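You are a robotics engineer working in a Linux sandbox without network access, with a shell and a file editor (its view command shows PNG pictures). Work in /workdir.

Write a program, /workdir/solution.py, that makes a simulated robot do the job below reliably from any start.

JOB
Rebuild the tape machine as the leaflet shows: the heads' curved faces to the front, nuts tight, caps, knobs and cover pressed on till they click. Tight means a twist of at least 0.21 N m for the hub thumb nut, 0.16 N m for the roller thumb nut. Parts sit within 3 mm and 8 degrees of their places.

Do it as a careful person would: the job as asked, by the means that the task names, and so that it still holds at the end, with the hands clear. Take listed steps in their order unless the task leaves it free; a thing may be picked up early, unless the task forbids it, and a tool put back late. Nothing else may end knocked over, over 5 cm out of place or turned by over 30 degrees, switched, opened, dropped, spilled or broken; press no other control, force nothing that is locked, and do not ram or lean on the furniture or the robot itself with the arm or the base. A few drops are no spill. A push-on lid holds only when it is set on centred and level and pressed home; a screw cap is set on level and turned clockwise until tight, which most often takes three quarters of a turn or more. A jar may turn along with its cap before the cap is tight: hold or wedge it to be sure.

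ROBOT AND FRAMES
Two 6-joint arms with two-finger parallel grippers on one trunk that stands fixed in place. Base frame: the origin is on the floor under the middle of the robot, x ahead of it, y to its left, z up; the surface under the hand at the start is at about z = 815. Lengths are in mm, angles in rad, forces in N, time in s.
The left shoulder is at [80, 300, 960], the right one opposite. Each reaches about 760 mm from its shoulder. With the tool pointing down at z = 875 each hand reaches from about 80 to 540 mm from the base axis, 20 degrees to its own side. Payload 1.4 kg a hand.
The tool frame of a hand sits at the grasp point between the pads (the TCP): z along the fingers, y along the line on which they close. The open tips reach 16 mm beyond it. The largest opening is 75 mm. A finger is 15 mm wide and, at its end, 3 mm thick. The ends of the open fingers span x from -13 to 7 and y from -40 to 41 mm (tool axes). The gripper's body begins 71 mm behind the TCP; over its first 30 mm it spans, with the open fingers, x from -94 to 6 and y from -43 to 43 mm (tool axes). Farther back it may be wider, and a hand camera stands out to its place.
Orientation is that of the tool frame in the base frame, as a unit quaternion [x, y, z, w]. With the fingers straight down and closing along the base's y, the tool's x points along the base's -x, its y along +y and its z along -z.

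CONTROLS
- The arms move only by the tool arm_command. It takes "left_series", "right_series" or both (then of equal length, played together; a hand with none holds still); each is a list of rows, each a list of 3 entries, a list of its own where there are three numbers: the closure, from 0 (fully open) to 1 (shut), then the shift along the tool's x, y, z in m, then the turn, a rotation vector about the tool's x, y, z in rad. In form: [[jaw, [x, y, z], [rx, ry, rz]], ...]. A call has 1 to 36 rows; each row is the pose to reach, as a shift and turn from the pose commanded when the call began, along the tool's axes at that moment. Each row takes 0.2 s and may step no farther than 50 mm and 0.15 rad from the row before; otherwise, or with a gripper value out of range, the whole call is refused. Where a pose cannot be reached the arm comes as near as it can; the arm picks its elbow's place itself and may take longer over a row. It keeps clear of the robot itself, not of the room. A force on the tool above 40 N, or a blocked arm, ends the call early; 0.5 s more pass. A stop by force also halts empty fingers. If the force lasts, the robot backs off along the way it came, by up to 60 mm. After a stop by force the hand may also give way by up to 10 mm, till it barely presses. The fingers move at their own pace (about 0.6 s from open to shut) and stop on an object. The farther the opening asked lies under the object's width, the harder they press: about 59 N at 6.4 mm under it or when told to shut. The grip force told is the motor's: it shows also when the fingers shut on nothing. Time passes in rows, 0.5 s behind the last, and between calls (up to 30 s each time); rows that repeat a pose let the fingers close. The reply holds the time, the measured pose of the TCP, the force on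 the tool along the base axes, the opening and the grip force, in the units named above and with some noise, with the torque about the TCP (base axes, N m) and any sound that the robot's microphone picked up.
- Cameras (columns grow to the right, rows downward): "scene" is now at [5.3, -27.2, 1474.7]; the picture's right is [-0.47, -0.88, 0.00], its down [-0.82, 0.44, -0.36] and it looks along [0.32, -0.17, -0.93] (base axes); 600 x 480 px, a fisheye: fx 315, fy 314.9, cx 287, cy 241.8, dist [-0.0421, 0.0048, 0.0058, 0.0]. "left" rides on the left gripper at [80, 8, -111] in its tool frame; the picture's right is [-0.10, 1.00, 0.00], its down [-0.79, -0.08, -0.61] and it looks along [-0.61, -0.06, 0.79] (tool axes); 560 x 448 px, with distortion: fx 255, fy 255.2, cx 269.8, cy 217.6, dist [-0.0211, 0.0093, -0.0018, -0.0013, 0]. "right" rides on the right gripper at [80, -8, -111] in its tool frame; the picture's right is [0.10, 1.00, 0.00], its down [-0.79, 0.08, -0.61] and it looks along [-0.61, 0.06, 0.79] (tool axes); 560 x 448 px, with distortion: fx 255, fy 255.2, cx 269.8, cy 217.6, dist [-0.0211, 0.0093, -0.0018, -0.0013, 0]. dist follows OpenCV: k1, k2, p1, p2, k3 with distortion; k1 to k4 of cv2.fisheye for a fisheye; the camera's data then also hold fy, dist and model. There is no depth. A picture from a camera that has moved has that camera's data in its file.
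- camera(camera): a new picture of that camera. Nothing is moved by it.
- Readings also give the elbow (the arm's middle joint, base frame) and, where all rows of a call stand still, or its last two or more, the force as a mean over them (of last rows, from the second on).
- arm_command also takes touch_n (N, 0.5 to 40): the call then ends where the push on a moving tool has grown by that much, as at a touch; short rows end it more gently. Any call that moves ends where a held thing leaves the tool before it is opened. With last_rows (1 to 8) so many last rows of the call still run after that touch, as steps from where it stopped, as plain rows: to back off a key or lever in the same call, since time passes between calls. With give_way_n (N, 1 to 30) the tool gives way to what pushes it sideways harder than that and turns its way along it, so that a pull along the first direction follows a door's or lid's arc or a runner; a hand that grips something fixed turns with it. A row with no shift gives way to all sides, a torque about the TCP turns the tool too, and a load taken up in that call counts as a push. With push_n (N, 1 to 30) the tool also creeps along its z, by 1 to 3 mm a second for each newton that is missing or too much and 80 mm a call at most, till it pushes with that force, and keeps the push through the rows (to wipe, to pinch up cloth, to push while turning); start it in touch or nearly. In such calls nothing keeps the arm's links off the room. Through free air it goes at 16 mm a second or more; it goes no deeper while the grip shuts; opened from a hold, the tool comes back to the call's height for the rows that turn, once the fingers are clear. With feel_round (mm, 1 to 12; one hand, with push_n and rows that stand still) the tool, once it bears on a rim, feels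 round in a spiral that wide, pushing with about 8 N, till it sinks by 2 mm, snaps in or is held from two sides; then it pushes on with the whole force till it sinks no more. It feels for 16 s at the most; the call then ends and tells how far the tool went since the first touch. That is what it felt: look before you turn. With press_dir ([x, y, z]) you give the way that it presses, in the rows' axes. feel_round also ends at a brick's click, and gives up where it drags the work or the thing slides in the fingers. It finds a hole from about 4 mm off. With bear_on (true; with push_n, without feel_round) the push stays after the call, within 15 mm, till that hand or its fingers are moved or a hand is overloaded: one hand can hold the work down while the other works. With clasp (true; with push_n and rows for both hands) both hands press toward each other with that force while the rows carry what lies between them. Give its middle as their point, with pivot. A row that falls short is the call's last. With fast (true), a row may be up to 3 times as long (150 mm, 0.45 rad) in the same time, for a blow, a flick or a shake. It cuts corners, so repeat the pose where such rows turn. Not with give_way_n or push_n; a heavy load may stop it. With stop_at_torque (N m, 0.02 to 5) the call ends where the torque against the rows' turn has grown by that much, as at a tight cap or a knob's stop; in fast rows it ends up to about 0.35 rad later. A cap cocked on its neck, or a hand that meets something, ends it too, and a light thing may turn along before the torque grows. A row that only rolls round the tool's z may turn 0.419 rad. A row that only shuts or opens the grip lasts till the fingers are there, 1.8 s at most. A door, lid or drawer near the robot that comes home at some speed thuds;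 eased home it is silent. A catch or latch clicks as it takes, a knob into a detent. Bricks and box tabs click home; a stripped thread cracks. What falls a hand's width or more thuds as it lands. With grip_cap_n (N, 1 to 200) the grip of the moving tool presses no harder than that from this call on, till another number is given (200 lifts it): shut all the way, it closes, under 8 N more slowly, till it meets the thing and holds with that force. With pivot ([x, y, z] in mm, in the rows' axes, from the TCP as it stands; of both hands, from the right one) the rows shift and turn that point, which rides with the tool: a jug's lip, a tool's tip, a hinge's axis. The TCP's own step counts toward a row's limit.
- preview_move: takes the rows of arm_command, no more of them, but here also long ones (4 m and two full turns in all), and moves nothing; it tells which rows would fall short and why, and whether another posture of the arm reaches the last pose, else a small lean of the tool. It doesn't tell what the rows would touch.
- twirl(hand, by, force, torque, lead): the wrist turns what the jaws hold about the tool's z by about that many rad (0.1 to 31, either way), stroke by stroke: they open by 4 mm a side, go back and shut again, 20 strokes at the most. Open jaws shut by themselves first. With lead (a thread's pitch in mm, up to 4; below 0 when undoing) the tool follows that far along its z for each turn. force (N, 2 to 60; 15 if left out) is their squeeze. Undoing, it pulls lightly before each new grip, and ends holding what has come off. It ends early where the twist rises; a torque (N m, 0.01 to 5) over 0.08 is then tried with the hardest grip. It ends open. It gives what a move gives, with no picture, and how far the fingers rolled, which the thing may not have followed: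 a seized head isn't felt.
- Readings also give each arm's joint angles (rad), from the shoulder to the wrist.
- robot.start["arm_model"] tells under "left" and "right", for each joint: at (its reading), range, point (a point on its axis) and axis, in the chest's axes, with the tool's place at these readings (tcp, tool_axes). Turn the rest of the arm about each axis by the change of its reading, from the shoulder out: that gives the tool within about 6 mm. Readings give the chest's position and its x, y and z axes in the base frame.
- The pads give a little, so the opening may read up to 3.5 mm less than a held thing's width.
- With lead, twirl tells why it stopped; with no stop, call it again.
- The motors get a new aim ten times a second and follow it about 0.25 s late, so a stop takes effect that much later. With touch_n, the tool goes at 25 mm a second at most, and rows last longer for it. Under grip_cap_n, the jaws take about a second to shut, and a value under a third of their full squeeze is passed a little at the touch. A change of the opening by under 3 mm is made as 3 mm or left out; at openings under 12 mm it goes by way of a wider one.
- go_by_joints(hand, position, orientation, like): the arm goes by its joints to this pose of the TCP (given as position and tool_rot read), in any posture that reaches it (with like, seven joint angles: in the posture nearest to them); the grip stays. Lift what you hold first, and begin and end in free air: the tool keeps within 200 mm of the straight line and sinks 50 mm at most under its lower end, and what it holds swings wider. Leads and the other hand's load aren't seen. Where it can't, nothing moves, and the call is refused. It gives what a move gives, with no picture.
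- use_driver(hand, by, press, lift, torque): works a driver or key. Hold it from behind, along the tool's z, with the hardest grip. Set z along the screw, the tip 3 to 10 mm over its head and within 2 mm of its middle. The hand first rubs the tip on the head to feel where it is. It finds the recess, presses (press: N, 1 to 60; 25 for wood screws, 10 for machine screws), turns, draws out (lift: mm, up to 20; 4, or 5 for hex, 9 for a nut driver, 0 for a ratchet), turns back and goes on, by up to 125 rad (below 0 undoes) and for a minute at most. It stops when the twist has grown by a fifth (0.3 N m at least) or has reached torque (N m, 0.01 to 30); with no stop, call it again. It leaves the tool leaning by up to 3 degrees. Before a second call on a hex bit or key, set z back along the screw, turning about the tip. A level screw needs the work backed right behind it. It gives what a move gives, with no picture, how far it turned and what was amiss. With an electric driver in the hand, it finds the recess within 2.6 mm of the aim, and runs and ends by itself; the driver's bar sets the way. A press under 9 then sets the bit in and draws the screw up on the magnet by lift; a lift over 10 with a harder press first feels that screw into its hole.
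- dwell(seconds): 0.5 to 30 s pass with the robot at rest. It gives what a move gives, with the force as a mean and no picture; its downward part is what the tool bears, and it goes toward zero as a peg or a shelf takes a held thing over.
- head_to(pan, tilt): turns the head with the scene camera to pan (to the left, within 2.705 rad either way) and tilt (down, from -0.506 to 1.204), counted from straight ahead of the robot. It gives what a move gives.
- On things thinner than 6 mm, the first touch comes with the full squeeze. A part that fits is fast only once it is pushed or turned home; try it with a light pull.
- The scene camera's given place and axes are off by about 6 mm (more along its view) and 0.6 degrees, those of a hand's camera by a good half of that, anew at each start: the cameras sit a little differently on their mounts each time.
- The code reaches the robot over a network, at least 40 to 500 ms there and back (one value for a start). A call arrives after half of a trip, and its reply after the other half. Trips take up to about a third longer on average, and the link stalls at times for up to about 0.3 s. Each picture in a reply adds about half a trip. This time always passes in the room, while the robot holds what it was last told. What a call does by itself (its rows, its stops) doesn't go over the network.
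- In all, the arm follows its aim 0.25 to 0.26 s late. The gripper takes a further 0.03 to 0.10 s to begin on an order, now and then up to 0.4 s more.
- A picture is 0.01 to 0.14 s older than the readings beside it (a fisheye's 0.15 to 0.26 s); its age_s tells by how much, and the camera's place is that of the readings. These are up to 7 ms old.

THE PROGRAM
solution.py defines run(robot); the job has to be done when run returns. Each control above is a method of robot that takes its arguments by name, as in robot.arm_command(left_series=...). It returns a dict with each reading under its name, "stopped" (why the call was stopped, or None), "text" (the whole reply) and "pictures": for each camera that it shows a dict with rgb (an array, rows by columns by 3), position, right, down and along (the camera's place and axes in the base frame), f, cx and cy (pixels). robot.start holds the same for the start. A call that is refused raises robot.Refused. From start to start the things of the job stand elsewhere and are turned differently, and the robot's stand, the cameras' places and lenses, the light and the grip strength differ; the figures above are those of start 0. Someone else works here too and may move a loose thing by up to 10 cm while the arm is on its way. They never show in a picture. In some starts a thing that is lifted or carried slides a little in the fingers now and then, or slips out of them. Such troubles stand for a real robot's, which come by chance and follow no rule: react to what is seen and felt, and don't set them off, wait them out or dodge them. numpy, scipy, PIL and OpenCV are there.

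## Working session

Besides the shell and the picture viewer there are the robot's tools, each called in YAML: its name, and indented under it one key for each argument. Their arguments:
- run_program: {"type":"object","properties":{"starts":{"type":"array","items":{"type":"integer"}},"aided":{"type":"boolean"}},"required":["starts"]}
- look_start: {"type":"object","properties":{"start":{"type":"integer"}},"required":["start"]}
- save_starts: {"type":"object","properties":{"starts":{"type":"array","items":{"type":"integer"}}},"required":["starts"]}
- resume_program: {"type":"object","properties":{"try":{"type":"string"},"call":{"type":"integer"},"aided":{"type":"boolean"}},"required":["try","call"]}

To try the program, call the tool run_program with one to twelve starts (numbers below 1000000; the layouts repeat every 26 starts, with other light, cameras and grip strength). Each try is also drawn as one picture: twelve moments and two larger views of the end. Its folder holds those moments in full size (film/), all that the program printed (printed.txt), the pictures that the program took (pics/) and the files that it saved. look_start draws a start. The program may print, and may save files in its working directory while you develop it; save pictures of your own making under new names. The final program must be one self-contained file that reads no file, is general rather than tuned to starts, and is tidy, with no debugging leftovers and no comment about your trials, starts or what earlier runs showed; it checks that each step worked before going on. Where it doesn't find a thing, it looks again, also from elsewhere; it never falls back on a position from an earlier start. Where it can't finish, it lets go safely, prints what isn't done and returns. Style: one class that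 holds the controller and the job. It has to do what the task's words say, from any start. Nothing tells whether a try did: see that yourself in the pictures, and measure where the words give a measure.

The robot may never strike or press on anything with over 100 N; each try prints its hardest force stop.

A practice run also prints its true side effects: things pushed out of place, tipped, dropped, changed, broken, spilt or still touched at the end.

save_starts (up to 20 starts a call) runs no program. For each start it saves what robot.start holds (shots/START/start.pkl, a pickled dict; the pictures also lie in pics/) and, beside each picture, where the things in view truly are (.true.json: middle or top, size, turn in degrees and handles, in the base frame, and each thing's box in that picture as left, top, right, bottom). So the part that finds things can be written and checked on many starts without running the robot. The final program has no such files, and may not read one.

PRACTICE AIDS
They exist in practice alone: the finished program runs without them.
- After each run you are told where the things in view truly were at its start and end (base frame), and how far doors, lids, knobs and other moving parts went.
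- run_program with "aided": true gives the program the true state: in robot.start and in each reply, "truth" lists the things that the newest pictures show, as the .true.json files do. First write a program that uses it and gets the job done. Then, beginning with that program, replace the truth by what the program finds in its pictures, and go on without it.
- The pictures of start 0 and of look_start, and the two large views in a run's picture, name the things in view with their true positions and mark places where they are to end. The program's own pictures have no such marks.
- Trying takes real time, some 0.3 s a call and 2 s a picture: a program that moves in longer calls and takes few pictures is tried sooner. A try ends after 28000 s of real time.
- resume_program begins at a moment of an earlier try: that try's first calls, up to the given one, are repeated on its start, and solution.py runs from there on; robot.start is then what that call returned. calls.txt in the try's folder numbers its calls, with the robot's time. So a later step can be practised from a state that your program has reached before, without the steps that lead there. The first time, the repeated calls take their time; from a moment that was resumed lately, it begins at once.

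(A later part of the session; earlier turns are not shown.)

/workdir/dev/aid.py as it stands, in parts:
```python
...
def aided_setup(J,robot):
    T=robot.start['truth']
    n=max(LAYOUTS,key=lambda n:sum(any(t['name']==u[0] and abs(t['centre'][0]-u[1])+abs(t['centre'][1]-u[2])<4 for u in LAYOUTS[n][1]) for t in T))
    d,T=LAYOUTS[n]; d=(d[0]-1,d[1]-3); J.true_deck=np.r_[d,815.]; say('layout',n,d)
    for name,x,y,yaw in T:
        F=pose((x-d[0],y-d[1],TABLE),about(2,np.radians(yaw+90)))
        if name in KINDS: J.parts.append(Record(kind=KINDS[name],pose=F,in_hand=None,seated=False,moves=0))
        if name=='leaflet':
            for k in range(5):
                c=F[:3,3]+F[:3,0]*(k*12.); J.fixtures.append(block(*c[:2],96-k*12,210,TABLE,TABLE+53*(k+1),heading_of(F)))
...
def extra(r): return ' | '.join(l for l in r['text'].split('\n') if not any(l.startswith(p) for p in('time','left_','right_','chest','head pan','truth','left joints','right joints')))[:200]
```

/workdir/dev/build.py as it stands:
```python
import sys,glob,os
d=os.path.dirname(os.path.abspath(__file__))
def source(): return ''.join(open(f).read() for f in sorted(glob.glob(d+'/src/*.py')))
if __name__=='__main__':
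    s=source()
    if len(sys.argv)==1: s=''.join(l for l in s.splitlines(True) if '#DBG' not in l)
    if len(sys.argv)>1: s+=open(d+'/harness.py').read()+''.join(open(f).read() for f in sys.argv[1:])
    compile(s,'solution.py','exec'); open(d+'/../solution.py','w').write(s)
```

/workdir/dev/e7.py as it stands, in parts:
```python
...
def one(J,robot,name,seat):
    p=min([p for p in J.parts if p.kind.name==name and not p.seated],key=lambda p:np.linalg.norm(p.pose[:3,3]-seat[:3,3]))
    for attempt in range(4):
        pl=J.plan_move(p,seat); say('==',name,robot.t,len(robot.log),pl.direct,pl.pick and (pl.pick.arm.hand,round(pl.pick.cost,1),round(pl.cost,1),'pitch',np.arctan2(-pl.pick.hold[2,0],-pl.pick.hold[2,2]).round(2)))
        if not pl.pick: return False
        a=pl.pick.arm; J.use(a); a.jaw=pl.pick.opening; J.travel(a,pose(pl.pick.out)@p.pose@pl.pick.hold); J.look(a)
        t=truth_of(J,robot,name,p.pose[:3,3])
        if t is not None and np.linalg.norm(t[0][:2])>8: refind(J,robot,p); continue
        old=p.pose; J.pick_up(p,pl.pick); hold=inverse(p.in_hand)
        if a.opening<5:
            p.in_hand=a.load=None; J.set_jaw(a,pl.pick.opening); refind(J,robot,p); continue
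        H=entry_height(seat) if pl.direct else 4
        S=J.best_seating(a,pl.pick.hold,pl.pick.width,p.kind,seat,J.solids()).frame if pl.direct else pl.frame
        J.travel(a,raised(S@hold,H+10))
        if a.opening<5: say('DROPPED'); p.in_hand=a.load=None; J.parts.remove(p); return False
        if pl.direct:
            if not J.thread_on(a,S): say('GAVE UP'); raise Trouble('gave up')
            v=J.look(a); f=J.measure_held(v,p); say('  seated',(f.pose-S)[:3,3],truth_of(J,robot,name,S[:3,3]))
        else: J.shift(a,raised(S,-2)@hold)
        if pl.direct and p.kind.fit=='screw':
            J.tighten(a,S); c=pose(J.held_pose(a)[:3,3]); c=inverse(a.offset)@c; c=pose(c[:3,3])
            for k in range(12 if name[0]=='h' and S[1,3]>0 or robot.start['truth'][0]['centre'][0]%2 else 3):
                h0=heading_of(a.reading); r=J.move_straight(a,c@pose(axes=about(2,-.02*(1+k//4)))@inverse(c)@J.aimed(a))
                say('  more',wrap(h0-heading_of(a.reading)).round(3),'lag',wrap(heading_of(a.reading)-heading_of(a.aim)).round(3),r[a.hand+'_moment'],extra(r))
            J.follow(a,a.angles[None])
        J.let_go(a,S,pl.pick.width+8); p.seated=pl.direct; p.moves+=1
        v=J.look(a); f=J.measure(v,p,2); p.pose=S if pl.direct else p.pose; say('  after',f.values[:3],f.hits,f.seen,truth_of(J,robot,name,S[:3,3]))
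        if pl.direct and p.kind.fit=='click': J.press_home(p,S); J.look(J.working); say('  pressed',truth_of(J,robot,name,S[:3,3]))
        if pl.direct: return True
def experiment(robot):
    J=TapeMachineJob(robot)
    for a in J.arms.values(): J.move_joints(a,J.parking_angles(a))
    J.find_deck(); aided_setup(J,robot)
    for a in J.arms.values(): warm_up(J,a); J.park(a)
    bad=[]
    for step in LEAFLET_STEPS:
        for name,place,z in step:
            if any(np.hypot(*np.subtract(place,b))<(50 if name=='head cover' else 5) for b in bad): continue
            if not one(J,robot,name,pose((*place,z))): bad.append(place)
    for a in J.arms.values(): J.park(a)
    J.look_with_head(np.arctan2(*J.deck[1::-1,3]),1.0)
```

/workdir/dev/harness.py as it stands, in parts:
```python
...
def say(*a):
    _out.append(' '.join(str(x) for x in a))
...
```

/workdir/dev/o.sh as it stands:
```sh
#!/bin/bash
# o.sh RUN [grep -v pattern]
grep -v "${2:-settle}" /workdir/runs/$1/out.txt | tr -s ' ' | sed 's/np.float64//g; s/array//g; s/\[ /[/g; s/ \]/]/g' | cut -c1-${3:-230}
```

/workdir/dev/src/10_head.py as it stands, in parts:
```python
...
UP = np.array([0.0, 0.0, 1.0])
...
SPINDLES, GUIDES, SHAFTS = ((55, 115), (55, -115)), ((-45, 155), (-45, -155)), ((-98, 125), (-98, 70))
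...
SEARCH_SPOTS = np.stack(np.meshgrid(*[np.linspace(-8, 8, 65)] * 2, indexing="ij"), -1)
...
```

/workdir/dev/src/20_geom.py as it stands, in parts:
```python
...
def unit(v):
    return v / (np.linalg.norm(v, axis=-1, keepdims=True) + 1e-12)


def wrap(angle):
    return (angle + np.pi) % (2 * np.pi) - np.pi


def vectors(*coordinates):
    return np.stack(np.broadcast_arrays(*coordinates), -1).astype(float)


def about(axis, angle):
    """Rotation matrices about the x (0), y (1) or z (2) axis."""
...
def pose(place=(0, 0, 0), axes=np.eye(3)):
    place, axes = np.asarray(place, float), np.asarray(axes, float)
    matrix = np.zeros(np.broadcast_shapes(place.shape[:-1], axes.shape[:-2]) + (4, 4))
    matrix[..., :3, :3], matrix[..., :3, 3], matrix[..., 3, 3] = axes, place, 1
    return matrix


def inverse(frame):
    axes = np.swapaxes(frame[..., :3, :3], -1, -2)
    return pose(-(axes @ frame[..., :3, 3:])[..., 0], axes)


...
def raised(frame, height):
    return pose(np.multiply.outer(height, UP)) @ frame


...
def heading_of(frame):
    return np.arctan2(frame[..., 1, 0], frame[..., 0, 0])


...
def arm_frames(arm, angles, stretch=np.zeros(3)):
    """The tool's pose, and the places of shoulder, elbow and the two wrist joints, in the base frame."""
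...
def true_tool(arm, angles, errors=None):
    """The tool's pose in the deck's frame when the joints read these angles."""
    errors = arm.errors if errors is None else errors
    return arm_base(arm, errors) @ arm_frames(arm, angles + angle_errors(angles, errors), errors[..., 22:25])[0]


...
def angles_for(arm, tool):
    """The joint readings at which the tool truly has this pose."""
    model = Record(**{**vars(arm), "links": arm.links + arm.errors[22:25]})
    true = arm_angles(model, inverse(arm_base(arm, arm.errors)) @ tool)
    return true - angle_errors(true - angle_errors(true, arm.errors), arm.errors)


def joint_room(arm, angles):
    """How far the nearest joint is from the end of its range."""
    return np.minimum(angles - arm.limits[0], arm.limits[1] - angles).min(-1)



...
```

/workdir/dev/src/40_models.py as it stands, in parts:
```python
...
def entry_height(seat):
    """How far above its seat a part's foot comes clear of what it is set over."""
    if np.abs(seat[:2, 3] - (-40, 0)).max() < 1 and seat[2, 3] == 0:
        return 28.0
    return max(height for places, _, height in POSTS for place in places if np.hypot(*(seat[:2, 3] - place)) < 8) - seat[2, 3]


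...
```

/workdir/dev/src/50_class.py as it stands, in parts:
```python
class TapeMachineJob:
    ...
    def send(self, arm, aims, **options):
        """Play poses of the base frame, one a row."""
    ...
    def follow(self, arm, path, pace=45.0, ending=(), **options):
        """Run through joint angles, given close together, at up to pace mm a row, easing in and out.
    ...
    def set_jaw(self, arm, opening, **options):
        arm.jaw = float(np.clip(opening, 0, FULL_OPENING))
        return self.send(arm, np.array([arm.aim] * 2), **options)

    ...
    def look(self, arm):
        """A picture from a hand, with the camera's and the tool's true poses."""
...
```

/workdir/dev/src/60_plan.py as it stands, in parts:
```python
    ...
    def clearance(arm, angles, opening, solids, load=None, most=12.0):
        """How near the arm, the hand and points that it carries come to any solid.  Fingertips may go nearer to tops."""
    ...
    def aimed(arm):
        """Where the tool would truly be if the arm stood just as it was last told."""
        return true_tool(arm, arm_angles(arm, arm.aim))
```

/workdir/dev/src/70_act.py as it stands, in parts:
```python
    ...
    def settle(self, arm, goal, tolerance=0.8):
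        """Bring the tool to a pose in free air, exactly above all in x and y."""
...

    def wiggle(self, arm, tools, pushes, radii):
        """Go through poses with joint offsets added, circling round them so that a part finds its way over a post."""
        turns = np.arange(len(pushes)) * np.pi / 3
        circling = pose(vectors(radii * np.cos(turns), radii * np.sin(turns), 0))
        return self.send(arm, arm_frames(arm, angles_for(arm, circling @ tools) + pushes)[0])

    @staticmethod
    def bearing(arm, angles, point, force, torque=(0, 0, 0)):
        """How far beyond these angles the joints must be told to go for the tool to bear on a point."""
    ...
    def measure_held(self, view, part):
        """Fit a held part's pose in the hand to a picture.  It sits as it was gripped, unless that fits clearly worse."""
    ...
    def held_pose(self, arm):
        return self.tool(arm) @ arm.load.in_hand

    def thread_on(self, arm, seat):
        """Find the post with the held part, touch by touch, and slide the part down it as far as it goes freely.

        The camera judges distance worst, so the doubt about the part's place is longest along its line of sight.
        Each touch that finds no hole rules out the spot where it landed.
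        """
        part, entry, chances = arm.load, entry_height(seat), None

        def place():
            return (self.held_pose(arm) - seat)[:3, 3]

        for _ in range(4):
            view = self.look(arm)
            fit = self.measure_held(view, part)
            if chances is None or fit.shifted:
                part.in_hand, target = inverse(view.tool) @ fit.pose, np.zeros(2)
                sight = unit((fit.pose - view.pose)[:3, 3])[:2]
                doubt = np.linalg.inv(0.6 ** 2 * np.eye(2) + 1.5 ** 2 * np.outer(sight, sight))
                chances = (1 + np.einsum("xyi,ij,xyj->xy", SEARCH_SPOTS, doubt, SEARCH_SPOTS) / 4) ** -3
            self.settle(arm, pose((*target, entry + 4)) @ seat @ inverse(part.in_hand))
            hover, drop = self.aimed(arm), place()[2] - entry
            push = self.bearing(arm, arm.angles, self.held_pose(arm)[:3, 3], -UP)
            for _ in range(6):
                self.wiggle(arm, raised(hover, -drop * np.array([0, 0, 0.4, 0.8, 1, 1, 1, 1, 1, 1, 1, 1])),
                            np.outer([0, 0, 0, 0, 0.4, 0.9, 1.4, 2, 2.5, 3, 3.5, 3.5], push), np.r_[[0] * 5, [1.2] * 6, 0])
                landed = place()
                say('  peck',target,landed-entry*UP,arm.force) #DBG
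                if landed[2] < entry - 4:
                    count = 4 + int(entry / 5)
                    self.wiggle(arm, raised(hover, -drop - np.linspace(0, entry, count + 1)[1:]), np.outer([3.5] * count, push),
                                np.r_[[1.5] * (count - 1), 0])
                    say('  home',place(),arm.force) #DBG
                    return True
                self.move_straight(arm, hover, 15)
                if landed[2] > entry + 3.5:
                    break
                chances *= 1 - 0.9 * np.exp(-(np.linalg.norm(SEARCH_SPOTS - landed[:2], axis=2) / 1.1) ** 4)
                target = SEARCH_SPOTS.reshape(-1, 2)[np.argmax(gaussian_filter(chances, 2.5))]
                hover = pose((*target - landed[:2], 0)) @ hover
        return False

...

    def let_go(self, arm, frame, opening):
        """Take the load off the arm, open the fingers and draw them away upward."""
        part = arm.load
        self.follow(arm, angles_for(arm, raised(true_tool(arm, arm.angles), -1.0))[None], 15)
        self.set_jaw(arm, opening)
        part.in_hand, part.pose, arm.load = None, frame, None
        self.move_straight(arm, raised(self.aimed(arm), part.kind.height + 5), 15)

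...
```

```bash
cd /workdir/dev; cat ed.py; python3 - <<'E'
from ed import *
import re
s=open('src/70_act.py').read()
a=s.index('    def wiggle('); b=s.index('    @staticmethod\n    def bearing')
s=s[:a]+'''    def sink(self, arm, start, depths, radius):
        """Lower the tool from a pose, circling a little so that a held part finds its way over a post."""
        turns, radii = np.arange(len(depths)) * np.pi / 3, radius * np.minimum(np.arange(len(depths))[::-1] / 2, 1)
        ways = pose(vectors(radii * np.cos(turns), radii * np.sin(turns), -np.asarray(depths)))
        return self.send(arm, arm_frames(arm, angles_for(arm, ways @ start))[0])

'''+s[b:]
a=s.index('    def thread_on('); b=s.index('    def let_go(')
s=s[:a]+'''    def thread_on(self, arm, seat):
        """Find the post with the held part, touch by touch.

        The first touch is made beside the post's middle, to feel its height.  The camera judges distance worst, so the
        doubt about the hole's place is longest along its line of sight.  Each touch rules out the spot where it landed.
        """
        part, entry, chances = arm.load, entry_height(seat), None
        for _ in range(5):
            view = self.look(arm)
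            fit = self.measure_held(view, part)
            if chances is None or fit.shifted:
                part.in_hand = inverse(view.tool) @ fit.pose
                sight = unit((fit.pose - view.pose)[:3, 3])[:2]
                doubt = np.linalg.inv(0.6 ** 2 * np.eye(2) + 1.5 ** 2 * np.outer(sight, sight))
                chances = (1 + np.einsum("xyi,ij,xyj->xy", SEARCH_SPOTS, doubt, SEARCH_SPOTS) / 4) ** -3
                top, target = None, 3.2 * unit(view.tool[:2, 1])
            self.settle(arm, pose((*target, entry + 4)) @ seat @ inverse(part.in_hand), 1.2)
            hover = raised(self.aimed(arm), entry + 4 - (self.held_pose(arm) - seat)[2, 3])
            for _ in range(7):
                self.sink(arm, hover, [0, 0, 0, 2, 4, 6, 8, 10, 11.5, 11.5, 11.5], 1.2)
                landed = (self.held_pose(arm) - seat)[:3, 3] - entry * UP
                say('  peck',target,landed,arm.force) #DBG
                if landed[2] < (-5.5 if top is None else top - 2.4):
                    say('  IN',part.kind.name,'sight',sight,'across',unit(view.tool[:2,1]),'landed',landed,'top',top) #DBG
                    return True
                self.send(arm, arm_frames(arm, angles_for(arm, hover[None]))[0])
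                if landed[2] > 3.5:
                    break
                chances *= 1 - 0.9 * np.exp(-(np.linalg.norm(SEARCH_SPOTS - landed[:2], axis=2) / 1.1) ** 4)
                top = landed[2] if top is None else (top + landed[2]) / 2
                here, target = (landed[:2] + target) / 2, SEARCH_SPOTS.reshape(-1, 2)[np.argmax(gaussian_filter(chances, 2.5))]
                hover = pose((*target - here, 0)) @ hover
        return False

    def slide_down(self, arm, seat):
        """Take a part that is on its post down as far as it goes freely."""
        for radius in (1.2, 1.8, 2.5):
            height = (self.held_pose(arm) - seat)[2, 3]
            if height > 1.5:
                self.sink(arm, true_tool(arm, arm.angles), np.r_[np.linspace(0, height + 7, 3 + int(height / 4))[1:], [height + 7] * 3], radius)
                say('  home',(self.held_pose(arm)-seat)[:3,3],arm.force) #DBG
            if height - (self.held_pose(arm) - seat)[2, 3] < 1:
                break

    def tighten(self, arm, seat):
        """Turn the held nut clockwise, stroke by stroke, till it is tight."""
        part, solids = arm.load, self.solids()
        tool, turns = true_tool(arm, arm.angles), np.arange(-22, 23) / 20
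        centre = pose((tool @ part.in_hand)[:3, 3])
        around = centre @ pose(axes=about(2, turns)) @ inverse(centre) @ tool
        path = angles_for(arm, around)
        barred = np.flatnonzero((joint_room(arm, path) < 0.08) | (self.clearance(arm, path, part.kind.grip + 8, solids) < -1))
        first, last = max([-1, *barred[barred < 22]]) + 1, min([45, *barred[barred > 22]]) - 1
        say('  range',turns[first],turns[last]) #DBG
        sunk = 0.0
        for stroke in range(40):
            if stroke:
                self.set_jaw(arm, part.kind.grip + 8)
                self.follow(arm, angles_for(arm, raised(around[first:last + 1], -sunk)), 28)
                self.set_jaw(arm, 0)
            h0=heading_of(arm.reading) #DBG
            before = true_tool(arm, arm.angles)[2, 3]
            reply = self.follow(arm, angles_for(arm, raised(around[first:last if stroke else 22][::-1], -sunk - 4)), 20, stop_at_torque=0.2)
            sunk += before - true_tool(arm, arm.angles)[2, 3]
            say('  turn',stroke,wrap(h0-heading_of(arm.reading)).round(2),'sunk',sunk.round(2),(self.held_pose(arm)-seat)[:3,3],'lag',wrap(heading_of(arm.reading)-heading_of(arm.aim)).round(3),reply[arm.hand+'_moment'],arm.force,arm.opening,reply['stopped'] and 'STOP',extra(reply)[-30:]*('heard' in reply['text'])) #DBG
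            if reply["stopped"]:
                return True
        return False

'''+s[b:]
open('src/70_act.py','w').write(s)
s=open('e7.py').read()
s=s.replace("            v=J.look(a); f=J.measure_held(v,p); say('  seated'","            if p.kind.fit!='screw': J.slide_down(a,S)\n            v=J.look(a); f=J.measure_held(v,p); say('  seated'")
s=s.replace("            if any(np.hypot","            if ONLY and (name not in ONLY or place==SPINDLES[1]): continue\n            if any(np.hypot")
s="ONLY=('pinch roller','roller thumb nut','reel table','hub adaptor','hub thumb nut')\n"+s
s=s.replace("range(12 if name[0]=='h' and S[1,3]>0 or robot.start['truth'][0]['centre'][0]%2 else 3)","range(12)")
open('e7.py','w').write(s)
E
sed -i 's/J.parts.append(Record(kind=KINDS\[name\],pose=F,in_hand=None,seated=False,moves=0))/J.parts.append(new_part(KINDS[name],F))/' aid.py
python3 build.py aid.py e7.py && echo ok
```

```text
"""tiny edit helpers: from ed import *"""
def sub(f,a,b,n=1):
    s=open(f).read(); assert s.count(a)>=1,('missing',f,a[:60]); assert n==0 or s.count(a)==n,('count',s.count(a),a[:60]); open(f,'w').write(s.replace(a,b))
def span(f,a,z,b):
    s=open(f).read(); i=s.index(a); j=s.index(z,i+1) if z else len(s); open(f,'w').write(s[:i]+b+s[j:])
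ok
```

run_program:
  starts: [12,13,15,16]
  aided: true

```text
start 12: the program ran to its end; ended at 839 s after 384 calls; force stops 0; side effects: none; picture: runs/021_start12/film.png
truly, at the start (base frame, mm): reel table middle [493.0, 375.0, 747.0], turned 57.0 degrees; hub adaptor middle [649.0, 175.0, 753.0], turned -111.0 degrees; guide roller middle [629.0, -32.0, 750.0], turned -158.0 degrees; reel table middle [621.0, -342.0, 747.0], turned 124.0 degrees; hub adaptor middle [280.0, -529.0, 753.0], turned -133.0 degrees; guide roller middle [638.0, -131.0, 750.0], turned 64.0 degrees; erase head middle [355.0, 247.0, 751.0], turned -8.0 degrees; record head middle [294.0, 196.0, 751.0], turned -146.0 degrees; playback head middle [391.0, 181.0, 751.0], turned -129.0 degrees; capstan sleeve middle [497.0, 175.0, 752.0], turned -121.0 degrees; pinch roller middle [263.0, -261.0, 750.0], turned 117.0 degrees; hub thumb nut middle [566.0, 143.0, 748.0], turned -102.0 degrees; roller cap middle [355.0, 334.0, 747.0], turned -33.0 degrees; level knob middle [488.0, 256.0, 750.0], turned -88.0 degrees; hub thumb nut middle [529.0, -336.0, 748.0], turned -5.0 degrees; roller cap middle [385.0, -479.0, 747.0], turned -136.0 degrees
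truly, at the end (base frame, mm): reel table middle [480.0, 37.0, 822.0], turned 15.0 degrees; hub adaptor middle [480.0, 37.0, 842.0], turned -136.0 degrees; guide roller middle [629.0, -32.0, 750.0], turned -158.0 degrees; reel table middle [621.0, -342.0, 747.0], turned 124.0 degrees; hub adaptor middle [280.0, -529.0, 753.0], turned -133.0 degrees; guide roller middle [638.0, -131.0, 750.0], turned 64.0 degrees; erase head middle [355.0, 247.0, 751.0], turned -8.0 degrees; record head middle [294.0, 196.0, 751.0], turned -146.0 degrees; playback head middle [391.0, 181.0, 751.0], turned -129.0 degrees; capstan sleeve middle [497.0, 175.0, 752.0], turned -121.0 degrees; pinch roller middle [359.0, -172.0, 825.0], turned -57.0 degrees; hub thumb nut middle [480.0, 37.0, 867.0], turned 20.0 degrees; roller cap middle [355.0, 334.0, 747.0], turned -33.0 degrees; level knob middle [488.0, 256.0, 750.0], turned -88.0 degrees; hub thumb nut middle [529.0, -336.0, 748.0], turned -5.0 degrees; roller cap middle [385.0, -479.0, 747.0], turned -136.0 degrees

start 13: the program ran to its end; ended at 671 s after 309 calls; force stops 0; side effects: none; picture: runs/021_start13/film.png
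truly, at the start (base frame, mm): reel table middle [724.0, 388.0, 747.0], turned 163.0 degrees; hub adaptor middle [271.0, 533.0, 753.0], turned -53.0 degrees; guide roller middle [249.0, 211.0, 750.0], turned 110.0 degrees; reel table middle [628.0, -258.0, 747.0], turned -72.0 degrees; hub adaptor middle [495.0, -254.0, 753.0], turned 9.0 degrees; guide roller middle [574.0, -186.0, 750.0], turned 71.0 degrees; erase head middle [249.0, 331.0, 751.0], turned -104.0 degrees; record head middle [356.0, 445.0, 751.0], turned -127.0 degrees; playback head middle [326.0, 362.0, 751.0], turned -143.0 degrees; capstan sleeve middle [270.0, 422.0, 752.0], turned 77.0 degrees; pinch roller middle [282.0, 50.0, 750.0], turned -105.0 degrees; hub thumb nut middle [433.0, 404.0, 748.0], turned -109.0 degrees; roller cap middle [480.0, 531.0, 747.0], turned -82.0 degrees; level knob middle [429.0, 497.0, 750.0], turned -100.0 degrees; hub thumb nut middle [480.0, -181.0, 748.0], turned -77.0 degrees; roller cap middle [364.0, -220.0, 747.0], turned -31.0 degrees
truly, at the end (base frame, mm): reel table middle [365.0, 224.0, 822.0], turned 150.0 degrees; hub adaptor middle [480.0, 237.0, 842.0], turned -112.0 degrees; guide roller middle [249.0, 211.0, 750.0], turned 110.0 degrees; reel table middle [480.0, 237.0, 822.0], turned -18.0 degrees; hub adaptor middle [495.0, -254.0, 753.0], turned 9.0 degrees; guide roller middle [574.0, -186.0, 750.0], turned 71.0 degrees; erase head middle [249.0, 331.0, 751.0], turned -104.0 degrees; record head middle [356.0, 445.0, 751.0], turned -127.0 degrees; playback head middle [326.0, 362.0, 751.0], turned -143.0 degrees; capstan sleeve middle [270.0, 422.0, 752.0], turned 77.0 degrees; pinch roller middle [359.0, 28.0, 825.0], turned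 135.0 degrees; hub thumb nut middle [480.0, 237.0, 863.0], turned -139.0 degrees; level knob middle [429.0, 497.0, 750.0], turned -100.0 degrees; hub thumb nut middle [480.0, -181.0, 748.0], turned -77.0 degrees; roller cap middle [364.0, -220.0, 747.0], turned -31.0 degrees; level knob middle [328.0, -268.0, 750.0], turned -78.0 degrees

start 15: the program ran to its end; ended at 743 s after 290 calls; force stops 0; side effects: none; picture: runs/021_start15/film.png
truly, at the start (base frame, mm): reel table middle [597.0, 113.0, 747.0], turned -162.0 degrees; hub adaptor middle [362.0, 515.0, 753.0], turned -156.0 degrees; guide roller middle [297.0, 415.0, 750.0], turned -66.0 degrees; reel table middle [614.0, -218.0, 747.0], turned 154.0 degrees; hub adaptor middle [473.0, -475.0, 753.0], turned -14.0 degrees; guide roller middle [516.0, -273.0, 750.0], turned 100.0 degrees; erase head middle [359.0, 345.0, 751.0], turned 26.0 degrees; record head middle [294.0, 296.0, 751.0], turned -57.0 degrees; playback head middle [261.0, 152.0, 751.0], turned -169.0 degrees; pinch roller middle [280.0, -68.0, 750.0], turned -24.0 degrees; hub thumb nut middle [524.0, 299.0, 748.0], turned -116.0 degrees; roller cap middle [505.0, 364.0, 747.0], turned -62.0 degrees; level knob middle [470.0, 284.0, 750.0], turned 88.0 degrees; hub thumb nut middle [418.0, -222.0, 748.0], turned -124.0 degrees; roller cap middle [349.0, -419.0, 747.0], turned -61.0 degrees; level knob middle [260.0, -362.0, 750.0], turned -64.0 degrees
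truly, at the end (base frame, mm): reel table middle [480.0, 137.0, 822.0], turned 169.0 degrees; hub adaptor middle [480.0, 137.0, 842.0], turned 18.0 degrees; guide roller middle [297.0, 415.0, 750.0], turned -66.0 degrees; reel table middle [614.0, -218.0, 747.0], turned 154.0 degrees; hub adaptor middle [473.0, -475.0, 753.0], turned -14.0 degrees; guide roller middle [516.0, -273.0, 750.0], turned 100.0 degrees; erase head middle [359.0, 345.0, 751.0], turned 26.0 degrees; record head middle [294.0, 296.0, 751.0], turned -57.0 degrees; playback head middle [261.0, 152.0, 751.0], turned -169.0 degrees; pinch roller middle [359.0, -72.0, 825.0], turned 77.0 degrees; hub thumb nut middle [480.0, 137.0, 864.0], turned 102.0 degrees; level knob middle [470.0, 284.0, 750.0], turned 88.0 degrees; hub thumb nut middle [418.0, -222.0, 748.0], turned -124.0 degrees; roller cap middle [349.0, -419.0, 747.0], turned -61.0 degrees; level knob middle [260.0, -362.0, 750.0], turned -64.0 degrees; head cover middle [333.0, -252.0, 757.0], turned -121.0 degrees

start 16: the program ran to its end; ended at 907 s after 421 calls; force stops 0; side effects: none; picture: runs/021_start16/film.png
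truly, at the start (base frame, mm): reel table middle [727.0, 194.0, 747.0], turned 107.0 degrees; hub adaptor middle [644.0, 387.0, 753.0], turned -50.0 degrees; guide roller middle [544.0, 228.0, 750.0], turned 36.0 degrees; reel table middle [665.0, -542.0, 747.0], turned 11.0 degrees; hub adaptor middle [381.0, -253.0, 753.0], turned -173.0 degrees; guide roller middle [345.0, -406.0, 750.0], turned -53.0 degrees; erase head middle [407.0, 195.0, 751.0], turned -59.0 degrees; record head middle [377.0, 120.0, 751.0], turned -61.0 degrees; playback head middle [464.0, 125.0, 751.0], turned -48.0 degrees; capstan sleeve middle [489.0, 356.0, 752.0], turned -12.0 degrees; pinch roller middle [389.0, -547.0, 750.0], turned 160.0 degrees; hub thumb nut middle [584.0, 164.0, 748.0], turned -91.0 degrees; roller cap middle [430.0, 289.0, 747.0], turned -66.0 degrees; level knob middle [410.0, 243.0, 750.0], turned 4.0 degrees; roller cap middle [570.0, -455.0, 747.0], turned -81.0 degrees; level knob middle [462.0, -563.0, 750.0], turned -69.0 degrees
truly, at the end (base frame, mm): reel table middle [581.0, -13.0, 822.0], turned 69.0 degrees; hub adaptor middle [644.0, 387.0, 753.0], turned -50.0 degrees; guide roller middle [544.0, 228.0, 750.0], turned 36.0 degrees; reel table middle [665.0, -542.0, 747.0], turned 11.0 degrees; hub adaptor middle [580.0, -14.0, 842.0], turned 41.0 degrees; guide roller middle [345.0, -406.0, 750.0], turned -53.0 degrees; erase head middle [407.0, 195.0, 751.0], turned -59.0 degrees; record head middle [377.0, 120.0, 751.0], turned -61.0 degrees; playback head middle [464.0, 125.0, 751.0], turned -48.0 degrees; capstan sleeve middle [489.0, 356.0, 752.0], turned -12.0 degrees; pinch roller middle [459.0, -222.0, 825.0], turned -151.0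 degrees; hub thumb nut middle [580.0, -13.0, 863.0], turned -81.0 degrees; roller cap middle [430.0, 289.0, 747.0], turned -66.0 degrees; level knob middle [410.0, 243.0, 750.0], turned 4.0 degrees; hub thumb nut middle [621.0, -373.0, 748.0], turned -88.0 degrees; level knob middle [462.0, -563.0, 750.0], turned -69.0 degrees
```

```bash
cd /workdir/dev; ./o.sh 021_start15 'settle\|^left\|^right' 170 | head -150
```

```text
layout 15 (424.0, 22.0)
== pinch roller 42.8 20 True ('left', (4.5), (5.7), 'pitch', (-0.1))
 refound [-167. -70.]
== pinch roller 69.4 28 True ('left', (3.6), (4.5), 'pitch', (0.3))
 measure 31 False [0. 0. 0. 0. 0.] 0 0
 measure 36 False [0. 0. 0. 0. 0.] 0 0
 down [-0.39 1.05 -3.12]
 grip 35.0 36.0 [0.14 -0.03 0.07]
 held 40 (238, 242) [1.08 -0.14 1.11] [-0.4 21.6 0. -0.3] 56 110 SHIFTED
 peck [2.56 1.92] [4.14 0.73 -0.02] [1.4 -0.7 2.9]
 peck [0. 0.] [1.21 -0.77 -0.42] [-1.8 3.3 1.4]
 peck [-0.25 0.25] [-0.21 -0.2 -0.07] [1.6 -1.4 2.9]
 peck [-0.5 1.] [-0.64 0.62 -1.06] [0.6 -0.4 2.4]
 peck [-0.75 1.75] [-1.57 1.36 -3.96] [-0.5 1.7 0.9]
 IN pinch roller sight [0.38 -0.63] across [0.8 0.6] landed [-1.57 1.36 -3.96] top -0.6054296790857747
 home [-1.41 0.34 21.84] [-2.2 3.6 13.2]
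 home [-1.64 -0.21 21.91] [-3.2 2.8 13.8]
 held 55 (206, 243) [2.78 -0.12 0.67] [0.2 -18.4 0. -1.1] 109 112 SHIFTED
 seated [1.65 -2.3 24.02] (([0., 1., 25.]), 96.0, 14)
 measure 59 True [-0.29 0.83 -0.31 -0. -0.01] 88 93
 after [-0.29 0.83 -0.31] 88 93 (([1., 0., 0.]), 92.0, 0)
== roller thumb nut 143.9 60 True ('right', (0.2), (0.4), 'pitch', (0.0))
 measure 64 False [-1.76 -3.5 -0.84 0. -0.01] 56 64
 measure 67 False [-0.66 1.51 -0.16 -0. -0.] 56 64
 down [-0.77 -0.85 -1.9]
 grip 24.7 26.0 [0.08 0.01 1.1]
 held 71 (201, 204) [-0.52 0.33 -0.88] [0.2 0.4 -0. -0.5] 56 64 
 peck [-1.95 2.54] [-0.85 2.77 -1.05] [-3.9 -1.4 3.]
 peck [0. 0.] [-0.1 0.63 -4.88] [2.4 0.9 1.6]
 IN roller thumb nut sight [0.39 0.37] across [-0.61 0.79] landed [-0.1 0.63 -4.88] top -1.047970135801659
 held 76 (182, 185) [-0.17 0.04 -0.26] [0.1 0.6 -0. -0.1] 61 64 
 seated [-0.01 0.43 7.09] None
 range -1.1 1.1
 turn 0 1.09 sunk 0.77 [0.25 0.72 6.12] lag 0.011 [-0.03, -0.09, 0.05] [0.2 1.5 1.9] 24.5 None 
 turn 1 2.18 sunk 1.69 [-1.57 1.47 3.25] lag 0.013 [0.18, -0.23, 0.08] [0.5 1.2 1.5] 24.5 None 
 turn 2 2.18 sunk 2.32 [0.65 0.71 2.51] lag 0.016 [-0.16, -0.12, 0.01] [0.6 2. 1.2] 24.5 None 
 turn 3 2.19 sunk 3.22 [-0.36 1.03 1.52] lag 0.011 [-0.1, -0.03, 0.04] [0.1 1.3 0.1] 24.7 None 
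 turn 4 2.19 sunk 4.09 [0. 1.12 0.77] lag 0.007 [-0.2, 0.05, 0.08] [2.7 3. 0.8] 24.8 None 
 turn 5 2.19 sunk 5.08 [-0.64 1.32 0.25] lag 0.007 [-0.14, 0.04, 0.04] [2.6 1.3 1.5] 24.8 None 
 turn 6 2.19 sunk 5.82 [-0.26 1.02 -0.67] lag 0.011 [-0.2, 0.0, 0.07] [1.4 2.3 1.4] 24.7 None 
 turn 7 2.19 sunk 6.44 [-0.16 1.11 -1.06] lag 0.009 [-0.35, 0.2, 0.03] [7.6 5.2 1.1] 24.5 None 
 turn 8 2.19 sunk 7.32 [-0.63 1.21 -1.84] lag 0.009 [-0.04, 0.02, 0.03] [1. 1.2 1.6] 24.5 None 
 turn 9 2.18 sunk 8.11 [-0.32 1.1 -2.95] lag 0.02 [-0.1, 0.08, 0.11] [2. 1.7 0.9] 24.7 None 
 turn 10 0.65 sunk 8.11 [-0.45 -0.23 -2.48] lag 0.0 [-0.04, -0.19, 0.01] [0.8 -0.4 0.4] 24.8 STOP 
 more 0.012 lag 0.008 [0.0, 0.05, 0.05] 
 more 0.009 lag 0.019 [0.02, 0.18, 0.1] 
 more 0.01 lag 0.029 [-0.05, 0.17, 0.21] 
 more 0.013 lag 0.036 [-0.07, 0.28, 0.21] 
 more 0.056 lag 0.02 [-0.05, 0.09, 0.11] 
 more 0.034 lag 0.026 [-0.02, 0.19, 0.08] 
 more 0.024 lag 0.042 [-0.1, 0.34, 0.26] 
 more 0.025 lag 0.056 [-0.18, 0.41, 0.36] 
 more 0.072 lag 0.044 [-0.21, 0.27, 0.41] 
 more 0.058 lag 0.046 [-0.1, 0.35, 0.27] 
 more 0.087 lag 0.018 [0.01, 0.16, 0.13] 
 more 0.061 lag 0.017 [0.05, 0.03, 0.08] 
 measure 134 True [-1.66 0.33 0.32 0. 0.02] 54 58
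 after [-1.66 0.33 0.32] 54 58 None
== reel table 337.3 135 True ('left', (4.6), (4.8), 'pitch', (0.4))
 measure 139 False [0. 0. 0. 0. 0.] 0 0
 measure 143 False [0. 0. 0. 0. 0.] 0 0
 down [-0.54 0.62 -3.31]
 grip 53.2 56.0 [0.6 -0.41 1.62]
 held 147 (303, 319) [-1.81 0.29 -1.6] [0.1 -0.4 -0. 0.] 127 139 
 peck [1.22 2.96] [4.66 2. 0.99] [2.1 -1.2 2.5]
 peck [0. 0.] [0.2 0.53 -4.04] [-0.4 0.7 -0.4]
 IN reel table sight [0.67 -0.36] across [0.38 0.92] landed [0.2 0.53 -4.04] top 0.9947836544132969
 home [0.57 0.72 -0.97] [2. -0.7 3.3]
 held 156 (243, 276) [0. 0.08 0.05] [0.1 0.4 -0. 0.] 124 139 
 seated [0.09 -0.08 -0.6] (([1., 0., 0.]), 172.0, 1)
 measure 160 True [-0.31 -0.83 -0.13 -0. -0.] 120 135
 after [-0.31 -0.83 -0.13] 120 135 (([1., 0., 0.]), 172.0, 0)
== hub adaptor 395.9 161 True ('left', (0.0), (0.0), 'pitch', (0.1))
 measure 164 False [-3.26 -2.66 -0.04 -0. 0.] 181 224
 measure 167 False [0.64 -0.02 -0.32 -0. -0.] 187 214
 down [0.17 -2.04 -3.75]
 grip 36.7 38.0 [0.46 -0.03 1.59]
 held 171 (315, 320) [0.69 0.16 0.03] [0.4 0.6 -0. -0.3] 168 213 
 peck [1.22 2.96] [0.21 3.64 1.44] [3.2 -1.1 4.7]
 peck [0. 0.] [0.12 1.36 1.13] [-1.3 1.5 2.6]
 peck [0. -0.25] [-0.04 0.57 1.42] [1.7 0.5 3.8]
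 peck [0.5 -0.5] [-0.84 -0.06 -9.35] [-0.9 1.8 -1.]
 IN hub adaptor sight [0.51 -0.29] across [0.38 0.92] landed [-0.84 -0.06 -9.35] top 1.3514363652608559
 home [-0.56 -0.06 -0.25] [-0.1 -0.1 2.7]
 held 182 (278, 288) [0.06 -0.01 -0.08] [0. 0.5 -0. -0.1] 164 213 
 seated [-0.43 0.07 0.31] (([1., 0., 0.]), 150.0, 1)
 measure 186 True [0.2 -0.3 -0.05 -0. -0.] 175 214
 after [0.2 -0.3 -0.05] 175 214 (([1., 0., 0.]), 150.0, 0)
== hub thumb nut 445.9 187 True ('left', (0.2), (0.4), 'pitch', (0.1))
 measure 190 False [-2.68 0.15 0.03 0. 0.] 72 72
 measure 196 False [0.11 -0.43 0.18 -0. 0.] 71 72
 down [-1.29 -0.44 -1.93]
 grip 30.8 32.0 [0.92 -0.45 1.63]
 held 200 (330, 335) [1.02 0.26 0.76] [-0. -0.5 -0. 0.1] 71 72 
 peck [1.24 2.95] [0.44 4.01 1.27] [-1.8 0.5 1.3]
 peck [0. 0.] [-0.22 0.75 1.26] [1.9 -0.8 4.2]
 peck [0.5 -0.5] [0.22 -0.45 -2.95] [-2.4 1. 0.3]
 IN hub thumb nut sight [0.53 -0.31] across [0.39 0.92] landed [0.22 -0.45 -2.95] top 1.2685975668159024
 held 208 (317, 322) [-0.04 0.02 0.06] [-0.1 -0.2 -0. 0.1] 71 72 
 seated [-0.12 -0.12 7.44] (([1., 0., 7.]), -135.0, 0)
 range -1.1 1.1
 turn 0 1.1 sunk 0.41 [0.27 -0.4 7.11] lag 0.004 [-0.02, 0.46, 0.04] [-2.8 1.6 0.2] 30.8 None 
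 turn 1 2.19 sunk 0.49 [0.13 1.24 5.33] lag 0.007 [-0.05, 0.72, 0.11] [11.7 -2.5 2.2] 30.9 None 
 turn 2 2.19 sunk 1.24 [0.09 2.72 5.05] lag 0.012 [-0.14, -0.19, 0.07] [0.2 0.1 0.5] 30.9 None 
 turn 3 2.19 sunk 1.6 [0.06 1.5 4.04] lag 0.009 [0.09, 0.47, 0.05] [3.9 -1.3 2.] 30.8 None 
 turn 4 2.19 sunk 2.28 [-0.01 2.11 3.34] lag 0.009 [-0.01, 0.02, 0.06] [-2.7 1.2 0.5] 30.3 None 
 turn 5 2.19 sunk 2.73 [0.16 1.31 2.94] lag 0.009 [-0.11, 0.3, 0.08] [3.9 -0.8 2.1] 30.3 None 
 turn 6 2.19 sunk 2.92 [0.14 0.92 2.14] lag 0.008 [0.02, 0.43, 0.04] [4.4 -1. 1.3] 30.6 None 
 turn 7 2.18 sunk 3.49 [0.14 1.59 2.55] lag 0.013 [0.03, 0.31, 0.06] [4.3 -0.8 2.] 30.9 None 
 turn 8 2.19 sunk 3.86 [0.86 4.01 2.56] lag 0.012 [0.1, -0.1, 0.09] [7.7 -3.2 1.8] 30.9 None 
 turn 9 2.19 sunk 4.02 [0.23 0.65 1.14] lag 0.009 [0.07, 0.4, 0.06] [3.5 -1.1 1.7] 30.8 None 
 turn 10 2.19 sunk 4.12 [0.89 2.14 1.93] lag 0.007 [0.21, 0.61, 0.09] [11.3 -4.3 1.7] 30.3 None 
 turn 11 2.19 sunk 4.29 [0.45 1.32 0.85] lag 0.009 [-0.02, 0.28, 0.06] [3.9 -1.1 0.7] 30.3 None 
 turn 12 2.18 sunk 4.76 [0.09 2. 0.77] lag 0.015 [-0.11, -0.26, 0.01] [1. -0.5 0.3] 30.6 None 
 turn 13 2.18 sunk 5.22 [0.72 2.61 -0.04] lag 0.016 [-0.11, -0.27, 0.1] [-1.8 0.8 1.6] 30.9 None 
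 turn 14 2.18 sunk 5.48 [0.42 1.49 0.05] lag 0.015 [-0.01, -0.17, 0.06] [1.4 -0.8 1.7] 30.9 None 
 turn 15 1.46 sunk 5.52 [-0.47 0.69 -0.08] lag 0.0 [-0.02, 0.43, -0.05] [1.2 0.3 0.7] 30.9 STOP 
 more 0.008 lag 0.012 [0.07, 0.1, 0.1] 
 more 0.015 lag 0.017 [0.08, 0.02, 0.12] 
 more 0.02 lag 0.017 [0.03, -0.32, 0.09] 
 more 0.017 lag 0.02 [-0.03, -0.2, 0.07] 
 more 0.037 lag 0.023 [-0.03, -0.23, 0.1] 
 more 0.041 lag 0.022 [-0.05, 0.01, 0.11] 
 more 0.048 lag 0.014 [0.07, 0.17, 0.1] 
 more 0.039 lag 0.015 [-0.03, -0.03, 0.07] 
 more 0.064 lag 0.011 [0.17, 0.08, 0.09] 
 more 0.059 lag 0.013 [-0.03, -0.03, 0.1] 
 more 0.057 lag 0.016 [0.05, 0.14, 0.08] 
 more 0.057 lag 0.019 [0.11, 0.1, 0.06] 
 measure 286 True [0.69 -0.09 0.12 0. 0.01] 71 72
 after [0.69 -0.09 0.12] 71 72 (([1., 0., 1.]), 102.0, 0)
```

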